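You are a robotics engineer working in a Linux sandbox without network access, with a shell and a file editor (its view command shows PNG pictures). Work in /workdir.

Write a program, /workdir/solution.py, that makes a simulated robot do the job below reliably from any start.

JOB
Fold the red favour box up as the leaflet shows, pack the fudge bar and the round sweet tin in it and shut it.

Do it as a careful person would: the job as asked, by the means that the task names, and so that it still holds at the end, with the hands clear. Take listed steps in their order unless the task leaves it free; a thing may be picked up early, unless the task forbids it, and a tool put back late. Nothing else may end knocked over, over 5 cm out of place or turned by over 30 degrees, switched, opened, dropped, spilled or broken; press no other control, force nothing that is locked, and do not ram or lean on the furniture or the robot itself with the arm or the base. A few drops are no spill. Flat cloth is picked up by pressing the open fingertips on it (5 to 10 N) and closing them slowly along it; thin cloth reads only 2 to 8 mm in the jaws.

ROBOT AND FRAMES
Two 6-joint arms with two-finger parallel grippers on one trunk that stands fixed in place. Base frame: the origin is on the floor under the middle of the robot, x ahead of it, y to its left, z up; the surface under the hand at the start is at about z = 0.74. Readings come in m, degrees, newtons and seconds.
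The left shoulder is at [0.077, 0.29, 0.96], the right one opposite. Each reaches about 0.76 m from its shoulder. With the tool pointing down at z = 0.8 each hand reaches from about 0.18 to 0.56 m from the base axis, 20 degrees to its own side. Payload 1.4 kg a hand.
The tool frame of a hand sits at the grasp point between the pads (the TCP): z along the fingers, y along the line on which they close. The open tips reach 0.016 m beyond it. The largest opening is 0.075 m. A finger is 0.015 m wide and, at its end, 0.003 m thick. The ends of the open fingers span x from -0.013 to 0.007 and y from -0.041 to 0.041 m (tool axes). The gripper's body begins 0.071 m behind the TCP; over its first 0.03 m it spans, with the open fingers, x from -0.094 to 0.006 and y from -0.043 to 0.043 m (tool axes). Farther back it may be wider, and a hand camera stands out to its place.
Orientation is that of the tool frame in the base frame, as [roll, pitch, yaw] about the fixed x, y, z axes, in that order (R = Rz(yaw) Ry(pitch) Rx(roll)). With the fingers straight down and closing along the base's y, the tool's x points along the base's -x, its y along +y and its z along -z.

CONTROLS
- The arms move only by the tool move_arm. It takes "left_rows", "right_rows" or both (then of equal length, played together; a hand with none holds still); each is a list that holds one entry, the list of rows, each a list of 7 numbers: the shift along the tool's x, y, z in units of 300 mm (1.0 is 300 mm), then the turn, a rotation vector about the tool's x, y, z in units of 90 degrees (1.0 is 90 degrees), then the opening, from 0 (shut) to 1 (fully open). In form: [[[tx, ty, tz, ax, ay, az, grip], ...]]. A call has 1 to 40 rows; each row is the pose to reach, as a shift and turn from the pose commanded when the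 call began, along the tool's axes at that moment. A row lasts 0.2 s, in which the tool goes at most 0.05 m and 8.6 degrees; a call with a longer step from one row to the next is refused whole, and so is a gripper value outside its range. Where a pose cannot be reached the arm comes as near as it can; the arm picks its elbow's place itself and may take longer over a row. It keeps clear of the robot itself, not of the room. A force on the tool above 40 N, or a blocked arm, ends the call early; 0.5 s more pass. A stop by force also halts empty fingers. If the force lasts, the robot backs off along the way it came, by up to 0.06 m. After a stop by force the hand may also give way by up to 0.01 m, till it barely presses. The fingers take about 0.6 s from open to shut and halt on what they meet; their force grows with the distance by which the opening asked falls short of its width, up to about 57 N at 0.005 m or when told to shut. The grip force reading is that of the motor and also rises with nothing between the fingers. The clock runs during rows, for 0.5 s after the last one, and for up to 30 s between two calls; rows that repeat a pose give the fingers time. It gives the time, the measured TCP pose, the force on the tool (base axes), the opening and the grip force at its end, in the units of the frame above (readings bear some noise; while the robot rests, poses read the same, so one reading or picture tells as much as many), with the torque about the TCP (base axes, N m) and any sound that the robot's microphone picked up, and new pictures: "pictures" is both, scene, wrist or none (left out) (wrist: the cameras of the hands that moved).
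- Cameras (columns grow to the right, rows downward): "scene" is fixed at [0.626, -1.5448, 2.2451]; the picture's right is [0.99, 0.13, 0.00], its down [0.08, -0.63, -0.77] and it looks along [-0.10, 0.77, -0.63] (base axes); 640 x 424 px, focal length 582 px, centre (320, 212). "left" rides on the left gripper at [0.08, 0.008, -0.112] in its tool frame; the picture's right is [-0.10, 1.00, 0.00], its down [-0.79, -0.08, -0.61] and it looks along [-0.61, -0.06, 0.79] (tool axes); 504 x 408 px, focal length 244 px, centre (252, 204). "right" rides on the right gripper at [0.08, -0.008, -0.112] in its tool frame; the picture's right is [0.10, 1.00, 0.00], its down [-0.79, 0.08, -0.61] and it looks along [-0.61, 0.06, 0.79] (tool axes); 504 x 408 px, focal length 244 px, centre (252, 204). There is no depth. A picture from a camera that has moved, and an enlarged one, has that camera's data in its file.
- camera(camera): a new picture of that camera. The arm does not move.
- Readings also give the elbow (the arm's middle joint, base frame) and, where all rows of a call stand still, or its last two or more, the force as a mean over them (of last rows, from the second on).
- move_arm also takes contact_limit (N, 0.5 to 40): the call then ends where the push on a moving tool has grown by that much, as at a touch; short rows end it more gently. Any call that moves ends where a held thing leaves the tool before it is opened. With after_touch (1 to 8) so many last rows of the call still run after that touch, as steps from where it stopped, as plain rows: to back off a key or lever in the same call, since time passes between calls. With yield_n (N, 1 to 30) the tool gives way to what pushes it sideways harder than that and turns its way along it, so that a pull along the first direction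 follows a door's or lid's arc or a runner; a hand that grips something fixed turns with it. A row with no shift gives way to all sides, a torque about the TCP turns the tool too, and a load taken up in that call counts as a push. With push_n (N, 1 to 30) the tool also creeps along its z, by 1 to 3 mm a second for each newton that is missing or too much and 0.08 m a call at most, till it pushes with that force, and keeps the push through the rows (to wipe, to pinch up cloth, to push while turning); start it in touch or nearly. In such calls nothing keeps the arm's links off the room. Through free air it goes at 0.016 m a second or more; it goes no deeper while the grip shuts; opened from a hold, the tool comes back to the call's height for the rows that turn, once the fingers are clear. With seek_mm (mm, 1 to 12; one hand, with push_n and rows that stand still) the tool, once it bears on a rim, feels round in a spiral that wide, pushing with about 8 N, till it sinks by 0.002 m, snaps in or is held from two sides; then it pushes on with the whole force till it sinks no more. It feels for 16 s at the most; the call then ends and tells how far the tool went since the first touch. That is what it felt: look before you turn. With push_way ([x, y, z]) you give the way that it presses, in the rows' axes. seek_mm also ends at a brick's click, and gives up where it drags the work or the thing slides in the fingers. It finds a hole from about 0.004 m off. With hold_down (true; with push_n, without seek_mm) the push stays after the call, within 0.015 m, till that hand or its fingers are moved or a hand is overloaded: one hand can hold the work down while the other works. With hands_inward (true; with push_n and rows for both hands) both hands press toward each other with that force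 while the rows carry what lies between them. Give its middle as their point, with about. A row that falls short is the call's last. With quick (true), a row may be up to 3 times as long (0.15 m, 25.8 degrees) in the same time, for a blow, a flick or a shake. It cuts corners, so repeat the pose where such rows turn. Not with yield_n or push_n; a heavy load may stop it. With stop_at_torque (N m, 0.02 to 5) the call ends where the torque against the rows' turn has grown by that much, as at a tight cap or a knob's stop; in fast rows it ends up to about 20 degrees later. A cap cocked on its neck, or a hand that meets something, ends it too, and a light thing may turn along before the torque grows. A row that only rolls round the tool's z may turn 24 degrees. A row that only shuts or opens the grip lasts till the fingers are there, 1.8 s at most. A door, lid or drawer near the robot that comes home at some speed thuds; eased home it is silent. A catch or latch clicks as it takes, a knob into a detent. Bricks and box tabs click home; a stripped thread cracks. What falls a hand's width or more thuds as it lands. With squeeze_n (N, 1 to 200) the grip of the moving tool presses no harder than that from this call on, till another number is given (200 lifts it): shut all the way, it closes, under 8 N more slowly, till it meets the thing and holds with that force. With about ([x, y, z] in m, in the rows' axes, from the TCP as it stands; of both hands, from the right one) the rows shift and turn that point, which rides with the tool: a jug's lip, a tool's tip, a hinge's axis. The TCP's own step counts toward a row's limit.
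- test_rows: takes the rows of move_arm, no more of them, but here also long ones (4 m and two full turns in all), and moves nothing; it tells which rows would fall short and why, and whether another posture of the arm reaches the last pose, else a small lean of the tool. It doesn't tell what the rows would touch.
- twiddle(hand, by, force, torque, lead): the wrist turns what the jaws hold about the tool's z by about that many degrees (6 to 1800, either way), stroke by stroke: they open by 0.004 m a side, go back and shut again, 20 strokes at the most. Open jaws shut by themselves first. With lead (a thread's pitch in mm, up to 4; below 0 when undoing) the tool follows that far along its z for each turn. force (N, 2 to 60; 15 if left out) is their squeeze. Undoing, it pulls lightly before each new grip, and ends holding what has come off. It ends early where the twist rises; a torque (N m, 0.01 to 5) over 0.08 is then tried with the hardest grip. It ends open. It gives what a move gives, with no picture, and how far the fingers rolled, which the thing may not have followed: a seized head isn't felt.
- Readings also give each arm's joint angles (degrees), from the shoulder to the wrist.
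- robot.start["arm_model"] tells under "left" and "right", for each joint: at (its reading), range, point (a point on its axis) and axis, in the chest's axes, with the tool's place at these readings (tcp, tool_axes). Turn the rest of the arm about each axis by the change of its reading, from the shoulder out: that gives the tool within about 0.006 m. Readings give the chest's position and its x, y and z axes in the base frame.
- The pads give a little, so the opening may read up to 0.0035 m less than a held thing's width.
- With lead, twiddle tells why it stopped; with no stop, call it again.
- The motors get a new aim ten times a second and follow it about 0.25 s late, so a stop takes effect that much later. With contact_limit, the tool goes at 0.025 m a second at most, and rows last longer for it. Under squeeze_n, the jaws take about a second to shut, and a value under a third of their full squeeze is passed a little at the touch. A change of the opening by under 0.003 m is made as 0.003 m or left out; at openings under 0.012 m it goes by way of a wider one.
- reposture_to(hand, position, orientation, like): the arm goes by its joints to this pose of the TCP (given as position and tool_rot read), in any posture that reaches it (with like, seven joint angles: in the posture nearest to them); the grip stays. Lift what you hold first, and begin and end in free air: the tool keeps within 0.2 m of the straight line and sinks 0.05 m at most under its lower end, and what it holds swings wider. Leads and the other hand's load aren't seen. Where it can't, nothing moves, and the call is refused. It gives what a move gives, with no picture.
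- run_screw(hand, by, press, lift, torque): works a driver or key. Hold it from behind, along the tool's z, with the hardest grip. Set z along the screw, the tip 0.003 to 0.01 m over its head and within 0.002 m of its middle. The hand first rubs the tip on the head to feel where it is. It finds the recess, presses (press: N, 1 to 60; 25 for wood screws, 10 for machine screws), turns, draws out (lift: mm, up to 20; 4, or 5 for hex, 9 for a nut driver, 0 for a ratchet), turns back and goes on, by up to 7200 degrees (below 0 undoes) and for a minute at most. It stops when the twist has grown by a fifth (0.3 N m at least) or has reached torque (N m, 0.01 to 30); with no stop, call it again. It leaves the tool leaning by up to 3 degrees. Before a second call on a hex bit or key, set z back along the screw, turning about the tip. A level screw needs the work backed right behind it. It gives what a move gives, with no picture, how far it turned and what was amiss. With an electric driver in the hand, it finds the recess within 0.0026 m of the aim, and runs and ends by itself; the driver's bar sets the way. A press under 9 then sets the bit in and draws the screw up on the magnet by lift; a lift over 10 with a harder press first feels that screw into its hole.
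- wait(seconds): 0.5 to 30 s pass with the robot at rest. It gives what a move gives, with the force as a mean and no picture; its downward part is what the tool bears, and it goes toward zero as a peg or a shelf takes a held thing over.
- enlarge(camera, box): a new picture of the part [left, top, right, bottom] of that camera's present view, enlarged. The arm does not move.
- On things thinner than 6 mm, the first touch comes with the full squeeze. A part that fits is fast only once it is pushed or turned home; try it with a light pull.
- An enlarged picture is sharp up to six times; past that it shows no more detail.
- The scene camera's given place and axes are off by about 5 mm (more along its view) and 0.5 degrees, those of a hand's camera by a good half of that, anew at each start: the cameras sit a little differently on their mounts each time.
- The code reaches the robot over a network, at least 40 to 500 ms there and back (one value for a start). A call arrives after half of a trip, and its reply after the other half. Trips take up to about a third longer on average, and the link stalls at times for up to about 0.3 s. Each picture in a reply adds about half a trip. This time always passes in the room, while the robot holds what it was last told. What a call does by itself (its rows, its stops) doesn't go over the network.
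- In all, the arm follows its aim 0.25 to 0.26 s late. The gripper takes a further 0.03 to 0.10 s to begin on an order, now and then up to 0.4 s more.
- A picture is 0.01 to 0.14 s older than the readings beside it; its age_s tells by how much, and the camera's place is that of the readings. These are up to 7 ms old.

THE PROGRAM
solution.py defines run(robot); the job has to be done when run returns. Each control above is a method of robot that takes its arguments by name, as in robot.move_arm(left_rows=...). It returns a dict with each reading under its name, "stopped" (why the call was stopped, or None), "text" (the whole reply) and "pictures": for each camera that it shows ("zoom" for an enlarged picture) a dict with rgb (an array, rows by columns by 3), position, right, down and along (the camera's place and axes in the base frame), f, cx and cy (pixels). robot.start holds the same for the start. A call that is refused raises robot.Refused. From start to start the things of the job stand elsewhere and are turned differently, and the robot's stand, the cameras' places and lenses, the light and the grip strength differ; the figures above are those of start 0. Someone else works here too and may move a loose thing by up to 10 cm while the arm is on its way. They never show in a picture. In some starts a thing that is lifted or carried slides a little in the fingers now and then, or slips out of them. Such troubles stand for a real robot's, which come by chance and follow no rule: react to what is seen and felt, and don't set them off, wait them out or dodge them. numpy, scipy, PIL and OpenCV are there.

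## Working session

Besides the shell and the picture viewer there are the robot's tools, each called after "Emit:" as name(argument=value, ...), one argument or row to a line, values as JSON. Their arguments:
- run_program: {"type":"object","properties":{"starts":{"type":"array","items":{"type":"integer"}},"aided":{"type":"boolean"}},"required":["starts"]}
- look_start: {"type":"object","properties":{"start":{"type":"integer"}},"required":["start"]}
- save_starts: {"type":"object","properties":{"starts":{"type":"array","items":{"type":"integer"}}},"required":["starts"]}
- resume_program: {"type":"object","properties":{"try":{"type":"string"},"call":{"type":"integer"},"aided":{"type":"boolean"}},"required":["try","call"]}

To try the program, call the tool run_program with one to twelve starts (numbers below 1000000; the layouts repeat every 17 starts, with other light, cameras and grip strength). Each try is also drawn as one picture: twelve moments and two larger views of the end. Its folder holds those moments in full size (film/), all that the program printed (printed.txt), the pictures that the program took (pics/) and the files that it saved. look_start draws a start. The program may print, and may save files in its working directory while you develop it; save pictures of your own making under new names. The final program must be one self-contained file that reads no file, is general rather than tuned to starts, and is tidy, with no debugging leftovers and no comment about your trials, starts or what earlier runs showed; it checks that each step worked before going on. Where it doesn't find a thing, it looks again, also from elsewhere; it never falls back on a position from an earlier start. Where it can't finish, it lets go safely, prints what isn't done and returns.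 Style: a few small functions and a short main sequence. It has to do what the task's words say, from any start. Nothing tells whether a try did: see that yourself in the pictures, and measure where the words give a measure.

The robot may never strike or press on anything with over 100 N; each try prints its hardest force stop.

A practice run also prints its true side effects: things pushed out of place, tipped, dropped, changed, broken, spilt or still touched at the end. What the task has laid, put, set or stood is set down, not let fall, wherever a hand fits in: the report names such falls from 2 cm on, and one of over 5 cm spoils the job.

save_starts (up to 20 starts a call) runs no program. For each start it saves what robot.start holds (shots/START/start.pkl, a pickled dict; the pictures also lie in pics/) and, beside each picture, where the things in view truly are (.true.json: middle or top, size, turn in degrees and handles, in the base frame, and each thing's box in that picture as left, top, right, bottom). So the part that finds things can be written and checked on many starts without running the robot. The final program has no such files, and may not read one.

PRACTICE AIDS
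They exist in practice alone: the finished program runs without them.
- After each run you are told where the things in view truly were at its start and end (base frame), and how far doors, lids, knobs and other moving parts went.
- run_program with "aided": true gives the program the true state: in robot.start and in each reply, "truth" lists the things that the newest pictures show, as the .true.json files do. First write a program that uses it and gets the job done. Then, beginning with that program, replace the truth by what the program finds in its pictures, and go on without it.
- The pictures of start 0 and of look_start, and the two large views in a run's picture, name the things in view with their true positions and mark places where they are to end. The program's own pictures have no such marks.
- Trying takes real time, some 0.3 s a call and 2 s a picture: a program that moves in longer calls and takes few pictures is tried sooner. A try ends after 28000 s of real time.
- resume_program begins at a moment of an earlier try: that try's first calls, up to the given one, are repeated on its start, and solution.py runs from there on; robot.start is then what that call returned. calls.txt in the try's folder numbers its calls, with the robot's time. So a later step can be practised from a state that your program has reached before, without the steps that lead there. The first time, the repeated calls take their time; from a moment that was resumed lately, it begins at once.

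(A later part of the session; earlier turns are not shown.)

```bash
cd /workdir; ls; ls dev dev/src; wc -l dev/*.py dev/src/*.py
```

```text
dev
pics
runs
shots
solution.py
start0
dev:
base.py
cal.py
cal2.py
calres.pkl
colfit.py
colfit2.py
dbg.py
dry.py
e1.py
e2.py
e3.py
e4.py
e5.py
e6.py
e6b.py
e7.py
e8.py
exp.py
f1.py
f2.py
f3.py
f4.py
fing.py
fr.py
go.py
harness.py
kin.py
last.sh
lay.py
lib0.py
lib1.py
rect.py
sim.py
src
t1.py
t2.py
util.py

dev/src:
a_geom.py
b_vision.py
c_motion.py
     9 dev/base.py
    52 dev/cal.py
    43 dev/cal2.py
    40 dev/colfit.py
    42 dev/colfit2.py
    18 dev/dbg.py
    26 dev/dry.py
    23 dev/e1.py
    19 dev/e2.py
    25 dev/e3.py
    20 dev/e4.py
    25 dev/e5.py
    26 dev/e6.py
    26 dev/e6b.py
    30 dev/e7.py
    31 dev/e8.py
   382 dev/exp.py
    14 dev/f1.py
     9 dev/f2.py
    10 dev/f3.py
    15 dev/f4.py
    21 dev/fing.py
    15 dev/fr.py
    23 dev/go.py
    75 dev/harness.py
    12 dev/kin.py
    27 dev/lay.py
    92 dev/lib0.py
    82 dev/lib1.py
    12 dev/rect.py
   193 dev/sim.py
    26 dev/t1.py
    30 dev/t2.py
    22 dev/util.py
   186 dev/src/a_geom.py
   184 dev/src/b_vision.py
   299 dev/src/c_motion.py
  2184 total
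```

```bash
cd /workdir/dev; cat src/a_geom.py src/c_motion.py
```

```text
"""Fold the red favour box as its leaflet shows, pack the fudge and the tin, and shut it.

Lengths are in metres and angles in degrees. Poses are 4 x 4 matrices. The box frame lies in the
middle of the floor panel, with x to the box's right, y toward the lid and z up.
"""
import re
from collections import namedtuple

import cv2
import numpy as np
from numpy.linalg import inv, norm
from scipy import ndimage
from scipy.spatial.distance import cdist
from scipy.spatial.transform import Rotation

TABLE = 0.74
CARD = 0.0028
TIP = 0.016
JAWS = 0.075
X, Y, Z = np.eye(3)


class Failed(Exception):
    """A step did not work."""


# ---------------------------------------------------------------- poses

def sin(angle):
    return np.sin(np.radians(angle))


def cos(angle):
    return np.cos(np.radians(angle))


def bearing(y, x):
    return np.degrees(np.arctan2(y, x))


def unit(v):
    return v / (norm(v, axis=-1, keepdims=True) + 1e-12)


def pose(place=(0, 0, 0), turn=(0, 0, 0)):
    """The pose with this place and this rotation vector."""
    T = np.eye(4)
    T[:3, :3] = cv2.Rodrigues(np.radians(turn))[0]
    T[:3, 3] = place
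    return T


def spin(axis, angle):
    """The pose, or array of poses, that turns about this axis."""
    K = np.zeros((4, 4))
    K[:3, :3] = [(0, -axis[2], axis[1]), (axis[2], 0, -axis[0]), (-axis[1], axis[0], 0)]
    return np.eye(4) + np.multiply.outer(sin(angle), K) + np.multiply.outer(1 - cos(angle), K @ K)


def turn_of(T):
    return Rotation.from_matrix(T[:3, :3]).as_rotvec(degrees=True)


def apply(T, points):
    return np.asarray(points) @ np.swapaxes(T[..., :3, :3], -1, -2) + T[..., :3, 3]


def blend(A, B, share):
    T = A @ pose(turn=share * turn_of(inv(A) @ B))
    T[:3, 3] += share * (B - A)[:3, 3]
    return T


def hand_at(place, along, camera, point=(0, 0, TIP)):
    """The tool pose that has `point` at `place`, the fingers `along` and the camera on that side."""
    z = unit(np.array(along, float))
    y = unit(np.cross(z, camera))
    T = np.eye(4)
    T[:3, :3] = np.stack([np.cross(y, z), y, z], 1)
    T[:3, 3] = place - T[:3, :3] @ point
    return T


# ---------------------------------------------------------------- the arms' geometry

LINK_SHIFTS = [pose((x, 0, z)) for x, z in ((0, 0), (0.02, 0), (0, 0.264), (-0.06, 0.245), (0, 0.074), (0, 0))]
LINK_AXES = np.array([Z, Y, Y, Y, X, Z])
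WRIST = np.array([-0.044, 0, -0.1663])
MASSES = np.array([0, 1.47, 0.98, 0.47, 0.4, 0.7])
CENTRES = np.array([(0, 0, 0), (0, 0, 0.132), (-0.054, 0, 0.122), (0.05, 0, 0.06), (0, 0, 0), (0, 0, 0.07)])
LOWEST = np.array([-140, -85, 20, -87, -87, -117])
HIGHEST = np.array([140, 115, 173, 87, 87, 117])
FOOT = {"left": np.array([0.06, 0.3, 0.96]), "right": np.array([0.06, -0.3, 0.96])}


def link_poses(hand, joints):
    """The poses of the six joints and of the tool."""
    poses = [pose(FOOT[hand])]
    for shift, axis, angle in zip(LINK_SHIFTS, LINK_AXES, np.moveaxis(joints, -1, 0)):
        poses.append(poses[-1] @ shift @ spin(axis, angle))
    return np.stack(poses[1:] + [poses[-1] @ pose(-WRIST)], -3)


def joint_torques(links, point, force):
    """What a force on this point does about each joint."""
    axes = (links[..., :6, :3, :3] @ LINK_AXES[..., None])[..., 0]
    return (np.cross(point[..., None, :] - links[..., :6, :3, 3], force) * axes).sum(-1)


def joints_for(hand, T):
    """The joint angles that put the tool at T; out of reach the arm is left stretched."""
    x, y, z = np.moveaxis(apply(T, WRIST) - FOOT[hand], -1, 0)
    swing = bearing(y, x)
    R = spin(Z, -swing) @ T
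    pitch = (bearing(R[..., 0, 2], R[..., 2, 2]) + 30) % 360 - 30
    lean, roll = bearing(-R[..., 1, 2], np.hypot(R[..., 1, 0], R[..., 1, 1])), bearing(R[..., 1, 0], R[..., 1, 1])
    out, up = np.hypot(x, y) - 0.02 - 0.074 * sin(pitch), z - 0.074 * cos(pitch)
    upper, fore = 0.264, np.hypot(0.06, 0.245)
    bend = np.degrees(np.arccos(np.clip((out**2 + up**2 - upper**2 - fore**2) / (2 * upper * fore), -1, 1)))
    shoulder = bearing(out, up) - bearing(fore * sin(bend), upper + fore * cos(bend))
    elbow = bend + bearing(0.06, 0.245)
    return np.stack([swing, shoulder, elbow, pitch - shoulder - elbow, lean, roll], -1)


def true_links(hand, joints, errors):
    """Where the links are at these motor angles, given the errors of the foot, the joints and their sag."""
    links = link_poses(hand, joints)
    centres = (links[..., :6, :3, :3] @ CENTRES[..., None])[..., 0] + links[..., :6, :3, 3]
    load = MASSES @ np.tril(joint_torques(links[..., None, :, :, :], centres, -9.81 * Z))
    links = link_poses(hand, joints + errors[6:12] + errors[12:18] * load)
    return pose(FOOT[hand] + errors[:3], errors[3:6]) @ pose(-FOOT[hand]) @ links


# ---------------------------------------------------------------- the box's geometry

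Panel = namedtuple("Panel", "parent hinge outline")


def cut_panel(parent, at, outward, outline):
    """A panel of the flat blank (mm). Its hinge frame has x along the crease and y out over the panel."""
    y = np.array([*outward, 0.0])
    hinge = pose(np.array([*at, 0]) / 1000)
    hinge[:3, :2] = np.stack([np.cross(y, Z), y], 1)
    corners = cv2.convexHull(np.float32(outline))[:, 0] / 1000
    return Panel(parent, hinge, np.c_[corners, np.zeros(len(corners))])


def cut_blank():
    def across(*half):
        return [(side * x, y) for x, y in half for side in (1, -1)]

    panels = {
        "floor": cut_panel(None, (0, 0), (0, 1), across((108.2, -66.5), (108.2, 66.5))),
        "front wall": cut_panel("floor", (0, -66.5), (0, -1), across((106.3, -66.5), (106.3, -131.4))),
        "back wall": cut_panel("floor", (0, 66.5), (0, 1), across((106.3, 66.5), (106.3, 131.4))),
        "lid": cut_panel("back wall", (0, 131.4), (0, 1), across((97.3, 131.4), (97.3, 260.7))),
        "tuck flap": cut_panel("lid", (0, 260.7), (0, 1), across(
            (92.5, 260.7), (92.5, 298), (89.6, 309), (81.5, 317), (70.5, 320))),
    }
    ear = [(105, 70), (163.5, 70), (167.4, 74), (167.4, 113), (142.6, 126.7), (105, 129.2)]
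    wing = [(97, 134.5), (107, 136.2), (115, 140), (124, 146.6), (136, 160.2), (153, 188.6), (153, 235), (97, 254.6)]
    for side, sign in (("right", 1), ("left", -1)):
        for name, parent, at, outline in (
                ("front ear", "front wall", (105, -66.5), [(x, -y) for x, y in ear]),
                ("back ear", "back wall", (105, 66.5), ear),
                ("outer wall", "floor", (108.2, 0), [(108.2, 68), (173.3, 68), (173.3, -68), (108.2, -68)]),
                ("wall top", f"{side} outer wall", (173.3, 0), [(173.3, 63.7), (180.2, 63.7), (180.2, -63.7), (173.3, -63.7)]),
                ("inner wall", f"{side} wall top", (180.2, 0), [(180.2, 63.7), (243.5, 60.6), (243.5, -60.6), (180.2, -63.7)]),
                ("lid wing", "lid", (97, 131.4), wing)):
            panels[f"{side} {name}"] = cut_panel(parent, (sign * at[0], at[1]), (sign, 0), np.array(outline) * (sign, 1))
    return panels


PANELS = cut_blank()
CREASES = list(PANELS)[1:]


def panel_poses(floor, angles):
    """For each panel, the pose that carries it from the flat blank to where it is."""
    poses = {"floor": floor}
    for name, angle in zip(CREASES, angles):
        parent, hinge, _ = PANELS[name]
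        poses[name] = poses[parent] @ pose(hinge[:3, 3], angle * hinge[:3, 0]) @ pose(-hinge[:3, 3])
    return poses


# ---------------------------------------------------------------- moving the arms

STIFFNESS = np.array([400, 400, 400, 22, 15, 15])
SLACK = np.array([0.05, 0.25, 0.2, 0.5, 0.55, 0.5])
BEAM = np.array([(-0.2, -0.49, 0.82), (0.15, 0.49, 0.93)])
JOINT_MARGIN = np.array([20, 20, 20, 20, 35, 15])
NO_FORCE = np.zeros(3)
RANDOM = np.random.default_rng(0)


def hull_balls():
    """Balls that cover an arm: the link of each, how it moves with the jaws, its centre and its radius."""
    rods = [(1, 0, (0, 0, 150, 42), (0, 0, 264, 42)), (2, 0, (-60, 0, 40, 38), (-60, 0, 245, 38)),
            (3, 0, (-45, 0, 10, 34), (-60, 0, 74, 34)), (4, 0, (0, 0, -10, 33), (0, 0, 55, 33)),
            (6, 0, (0, 0, -112, 13), (60, 0, -112, 13)), (6, 0, (85, -4, -120, 26), (85, 4, -120, 26))]
    rods += [(6, 0, (x, -29, -86, 16), (x, 29, -86, 16)) for x in (-8, -44, -80)]
    finger = [((3.5, 1, 9, 2.3), (3, 3, -10, 3.3)), ((-7, 1, 10, 2.3), (-25, 3, -10, 3.3)),
              ((2, 4, -16, 4), (-3, 10, -45, 9)), ((-30, 4, -16, 4), (-55, 10, -47, 9)),
              ((-9, 3, -10, 3.3), (-28, 10, -45, 9)), ((-4, 10, -60, 10), (-85, 10, -60, 10))]
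    rods += [(6, side, *np.multiply(ends, (1, side, 1, 1))) for side in (1, -1) for ends in finger]
    balls = np.array([(link, side, *ball / 1000) for link, side, a, b in rods
                      for ball in np.linspace(a, b, 2 + int(1.1 * norm(np.subtract(a, b)) / (a[3] + b[3])))])
    return balls[:, 0].astype(int), balls[:, 1], balls[:, 2:5], balls[:, 5]


BALL_LINK, BALL_SIDE, BALL_CENTRE, BALL_RADIUS = hull_balls()
BALL_MARGIN = np.where(BALL_SIDE, 0.2 * norm(BALL_CENTRE - TIP * Z, axis=1) - 0.001, 0.02).clip(max=0.02)


def hull(links, width):
    links = links[..., BALL_LINK, :3, :]
    return (links[..., :3] @ (BALL_CENTRE + np.outer(BALL_SIDE * width / 2, Y))[..., None])[..., 0] + links[..., 3]


def distance_to_panel(name, T, points):
    points, outline = apply(inv(T), points), PANELS[name].outline
    out = unit(np.cross(np.roll(outline, -1, 0) - outline, Z))
    beside = (out @ points.T - (outline * out).sum(1)[:, None]).max(0).clip(0)
    return np.hypot(beside, points[:, 2]) - CARD / 2


ATTITUDES = np.array([spin(Z, side) @ spin(Y, 180 - tilt) @ spin(Z, roll + side) for tilt in range(0, 100, 12)
                      for side in np.arange(0, 360, 360 / max(1, round(30 * sin(tilt)))) for roll in range(0, 360, 20)])
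Step = namedtuple("Step", "poses panels force jaws held", defaults=(NO_FORCE, 0, None))


def tips_at(place, attitudes=ATTITUDES):
    """Tool poses that have the fingertips' middle at this place."""
    return pose(place) @ attitudes @ pose(-TIP * Z)


def closing_along(axis):
    """The attitudes that have the tool's y, along which the jaws close, on this axis."""
    along = np.cross(axis, Z + 0.01 * X)
    return hand_at((0, 0, 0), along, np.cross(axis, along), (0, 0, 0)) @ spin(Y, np.arange(0, 360, 4))


class Arm:
    """One arm. It takes true tool poses and allows for its errors, its joints' friction and their softness."""

    def __init__(self, rig, hand):
        self.rig, self.hand = rig, hand
        self.jaws = self.width
        self.restart(self.reading())

    def restart(self, command):
        self.command, self.aim = command, joints_for(self.hand, command)
        self.slack, self.preload = np.zeros(6), np.zeros(6)

    def reading(self):
        readings = self.rig.readings
        turn = Rotation.from_euler("xyz", readings[self.hand + "_tool_rot"], degrees=True)
        return pose(readings[self.hand + "_position"], turn.as_rotvec(degrees=True))

    @property
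    def width(self):
        return self.rig.readings[self.hand + "_gripper_width"]

    @property
    def joints(self):
        return joints_for(self.hand, self.reading())

    @property
    def tool(self):
        return self.rig.tracker.tool(self.hand, self.joints)

    @property
    def goal(self):
        return self.rig.tracker.tool(self.hand, self.aim)

    def solve(self, T):
        """The motor angles at which the tool is truly at T."""
        joints = joints_for(self.hand, T)
        for _ in range(4):
            offset = inv(self.rig.tracker.tool(self.hand, joints)) @ link_poses(self.hand, joints)[-1]
            joints = joints_for(self.hand, T @ offset)
        return joints

    def move(self, poses, force=NO_FORCE, jaws=None, point=(0, 0, TIP), pace=0.02, **options):
        """Go through the poses in straight lines, leaning on `point` of the tool with `force`.

        Force, jaws and point are given once or for each pose.
        """
        n = len(poses)
        rows, before = [], self.goal
        for T, push, width, at in zip(poses, np.broadcast_to(force, (n, 3)),
                                      np.broadcast_to(self.jaws if jaws is None else jaws, n), np.broadcast_to(point, (n, 3))):
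            preload = np.degrees(joint_torques(link_poses(self.hand, self.solve(T)), apply(T, at), push) / STIFFNESS)
            way = max(norm((T - before)[:3, 3]), 0.003 * abs(self.solve(T) - self.solve(before)).max())
            for share in np.linspace(0, 1, 2 + int(way / pace))[1:]:
                rows.append((self.solve(blend(before, T, share)), self.preload + share * (preload - self.preload),
                             self.jaws + share * (width - self.jaws)))
            before, self.preload, self.jaws = T, preload, width
        self.follow(rows, **options)

    def trim(self):
        """Make up for what the joints fell short of their aim."""
        miss = self.aim - self.joints
        self.preload = self.preload + miss
        self.slack = np.clip(self.slack + 2 * miss, -SLACK, SLACK)
        self.follow([(self.aim, self.preload, self.jaws)])

    def follow(self, rows, **options):
        """Run rows of joint angles, joint preload and jaw width."""
        steps = [(self.command, 0)]
        for joints, preload, width in rows:
            self.slack, self.aim = np.clip(self.slack + 4 * (joints - self.aim), -SLACK, SLACK), joints
            A, B = steps[-1][0], link_poses(self.hand, np.clip(joints + self.slack + preload, LOWEST, HIGHEST))[-1]
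            parts = 1 + int(max(norm((B - A)[:3, 3]) / 0.048, norm(turn_of(inv(A) @ B)) / 8.3))
            steps += [(blend(A, B, (i + 1) / parts), width) for i in range(parts)]
        del steps[0]
        while steps:
            rows = [np.r_[D[:3, 3] / 0.3, turn_of(D) / 90, np.clip(width / JAWS, 0, 1)].tolist()
                    for T, width in steps[:40] for D in [inv(self.command) @ T]]
            reply = self.rig.call("move_arm", **{self.hand + "_rows": [rows]}, **options)
            lost = re.search(r"row (\d+).*left the tool", reply["text"])
            if lost:
                self.command, steps = self.reading(), steps[min(int(lost[1]), len(steps) - 1):]
            elif reply["stopped"] or "approached as far" in reply["text"]:
                self.restart(self.reading())
                raise Failed(f"the {self.hand} hand was stopped on its way")
            else:
                self.command, steps = steps[len(rows) - 1][0], steps[len(rows):]

    def shift(self, by, **options):
        self.move([pose(by) @ self.goal], **options)

    def gaps(self, links, width, panels):
        """How far each ball of this arm is from the card, and from the other arm, the table and the robot's beam."""
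        other, big = self.rig.other(self), BALL_RADIUS > 0.005
        others = hull(self.rig.tracker.links(other.hand, other.joints), other.width)[big]
        balls = hull(links, width).reshape(-1, 3)
        card = [distance_to_panel(name, T, balls) for name, T in panels.items()]
        hard = [(cdist(balls, others) - BALL_RADIUS[big]).min(1) - 0.015, norm(balls - balls.clip(*BEAM), axis=1),
                balls[:, 2] - TABLE]
        return np.reshape([np.min(card, 0), np.min(hard, 0)], (2, -1, len(BALL_RADIUS))) - BALL_RADIUS

    def strain(self, step):
        """The joint angles for each pose of a step, and its costs: in the joints, near card and near hard things."""
        poses = pose(-0.003 * unit(step.force) * (not step.held)) @ step.poses
        joints = joints_for(self.hand, poses)
        links = link_poses(self.hand, joints)
        give = np.degrees(joint_torques(links, apply(poses, TIP * Z), step.force) / STIFFNESS)
        motors = joints + give - self.rig.tracker.state[ERRORS[self.hand]][6:12]
        room = (np.minimum(motors - LOWEST, HIGHEST - motors) / JOINT_MARGIN).min(1)
        costs = np.zeros((3, len(joints)))
        costs[0] = np.where(room > 0, 60 * (1 - room).clip(0)**4 + (give**2).sum(1) / 30, 1e4)
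        gaps = self.gaps(links[room > 0], max(step.jaws, CARD), step.panels)
        if step.held is not None:
            gaps[0][:, BALL_SIDE != 0] += BALL_MARGIN[BALL_SIDE != 0]
        costs[1:, room > 0] = [[30], [300]] * ((BALL_MARGIN - gaps) / (BALL_MARGIN + 0.002)).max(2).clip(0)**4
        return joints, costs

    def plan(self, steps):
        """Choose one pose of each step so that the arm is at ease all the way and turns little."""
        total, before, trail = np.zeros(1), self.aim[None], []
        for step in steps:
            joints, costs = self.strain(step)
            good = np.sort(np.argsort(costs.sum(0))[:500])
            turn = cdist(joints[good], before, "sqeuclidean") / (25 if trail else 150)**2
            ways = total + turn + turn**2 / 2
            if step.held:
                ways[~np.eye(len(good), dtype=bool)] = np.inf
            total, before = ways.min(1) + costs.sum(0)[good], joints[good]
            trail.append((step.poses[good], costs.T[good], ways.argmin(1)))
        best, chosen = total.argmin(), []
        for poses, costs, source in reversed(trail):
            chosen.insert(0, (poses[best], costs[best]))
            best = source[best]
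        return [np.array(column) for column in zip(*chosen)]

    def room(self, joints, width):
        """How far each ball is from anything, at each of these motor angles."""
        return self.gaps(self.rig.tracker.links(self.hand, joints), width, self.rig.panels()).min(0)

    def sweep_of(self, joints, turns):
        """How far the fastest part of the arm goes for these turns of its joints."""
        a, b = (hull(link_poses(self.hand, joints + share * turns), 0) for share in (0, 0.01))
        return 100 * norm(b - a, axis=-1).max(-1)

    def line(self, a, b, spacing):
        return np.linspace(a, b, 2 + int(self.sweep_of((a + b) / 2, b - a) / spacing))[1:]

    def escape(self, joints, width):
        """Small steps that lead from these motor angles away from everything near."""
        way, turn = [joints], np.zeros(6)
        while len(way) < 16:
            turns = turn + RANDOM.normal(0, (0.3, 0.5, 0.7, 1.2, 1.2, 2), (80, 6))
            turns *= 0.008 / self.sweep_of(way[-1], turns)[:, None]
            options = np.r_[way[-1:], np.clip(way[-1] + turns, LOWEST, HIGHEST)]
            room = self.room(options, width)
            best = np.exp(-room / 0.006).sum(1).argmin()
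            if best == 0 or room[0].min() > 0.03:
                break
            turn = options[best] - way[-1]
            way.append(options[best])
        return way

    def route(self, a, b, width):
        """A short way through free air between two sets of motor angles."""
        least = min(0.025, self.room(np.array([a, b]), width).min() - 0.003)

        def near(joints):
            shift = RANDOM.normal((0, 0, 0.06), 0.07)
            return np.clip(joints_for(self.hand, pose(shift) @ link_poses(self.hand, joints)[-1]), LOWEST, HIGHEST)

        def through(stops, spacing):
            return np.concatenate([self.line(*ends, spacing) for ends in zip([a, *stops], [*stops, b])])

        for count in (1, 60, 600):
            ways = [[]] + [[near(a + RANDOM.random(6) * (b - a))] for _ in range(count)]
            ways += [[near(a), near(b)] for _ in range(count)]
            for stops in sorted(ways[:1] if count == 1 else ways, key=lambda stops: len(through(stops, 0.02))):
                if all(self.room(through(stops, spacing), width).min() > least for spacing in (0.08, 0.015)):
                    return through(stops, 0.04)
        raise Failed(f"there is no free way for the {self.hand} hand")

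    def travel(self, T, jaws=JAWS):
        """Go to T through free air."""
        end = self.solve(T)
        if (end < LOWEST).any() or (end > HIGHEST).any():
            raise Failed(f"the {self.hand} hand cannot reach its place")
        leave, arrive = self.escape(self.aim, self.jaws), self.escape(end, jaws)
        way = [(joints, self.jaws) for joints in leave[::-2][::-1]]
        way += [(joints, jaws) for joints in [*self.route(leave[-1], arrive[-1], jaws), *arrive[::-2], end]]
        self.jaws, self.preload = jaws, np.zeros(6)
        self.follow([(joints, self.preload, width) for joints, width in way])

    def synchronise(self):
        """Tell the robot the present pose outright, so that rows count from a known command."""
        T = self.reading()
        self.rig.call("reposture_to", hand=self.hand, position=T[:3, 3].tolist(),
                      orientation=list(self.rig.readings[self.hand + "_tool_rot"]))
        self.restart(T)

    def shoot(self):
        picture = self.rig.call("camera", camera=self.hand)["pictures"][self.hand]
        return Shot(self.hand, self.joints, self.width, picture["rgb"], picture["f"], centre_of(picture))


def centre_of(picture):
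    return np.array([picture["cx"], picture["cy"]]) - 0.5


def camera_of(picture):
    axes = Rotation.from_matrix(np.stack([picture["right"], picture["down"], picture["along"]], 1))
    return pose(picture["position"], axes.as_rotvec(degrees=True))


class Rig:
    """The robot with its two arms and what it knows of the box."""

    def __init__(self, robot):
        self.robot, self.readings = robot, dict(robot.start)
        self.left, self.right = self.arms = Arm(self, "left"), Arm(self, "right")
        self.tracker = Tracker({arm.hand: inv(arm.reading()) @ camera_of(robot.start["pictures"][arm.hand])
                                for arm in self.arms})

    def call(self, control, **arguments):
        reply = getattr(self.robot, control)(**arguments)
        self.readings.update(reply)
        return reply

    def other(self, arm):
        return self.right if arm is self.left else self.left

    def panels(self, angles=None, moved=np.eye(4)):
        """The poses of the panels as they are, or as they would be with some creases at other angles."""
        return panel_poses(moved @ self.box, [(angles or {}).get(name, self.tracker.angle(name)) for name in CREASES])

    @property
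    def box(self):
        return self.tracker.box()

    def hinge(self, crease):
        """The crease's frame: x along it, y over the unfolded panel, z the way that it folds."""
        return self.panels()[PANELS[crease].parent] @ PANELS[crease].hinge
```

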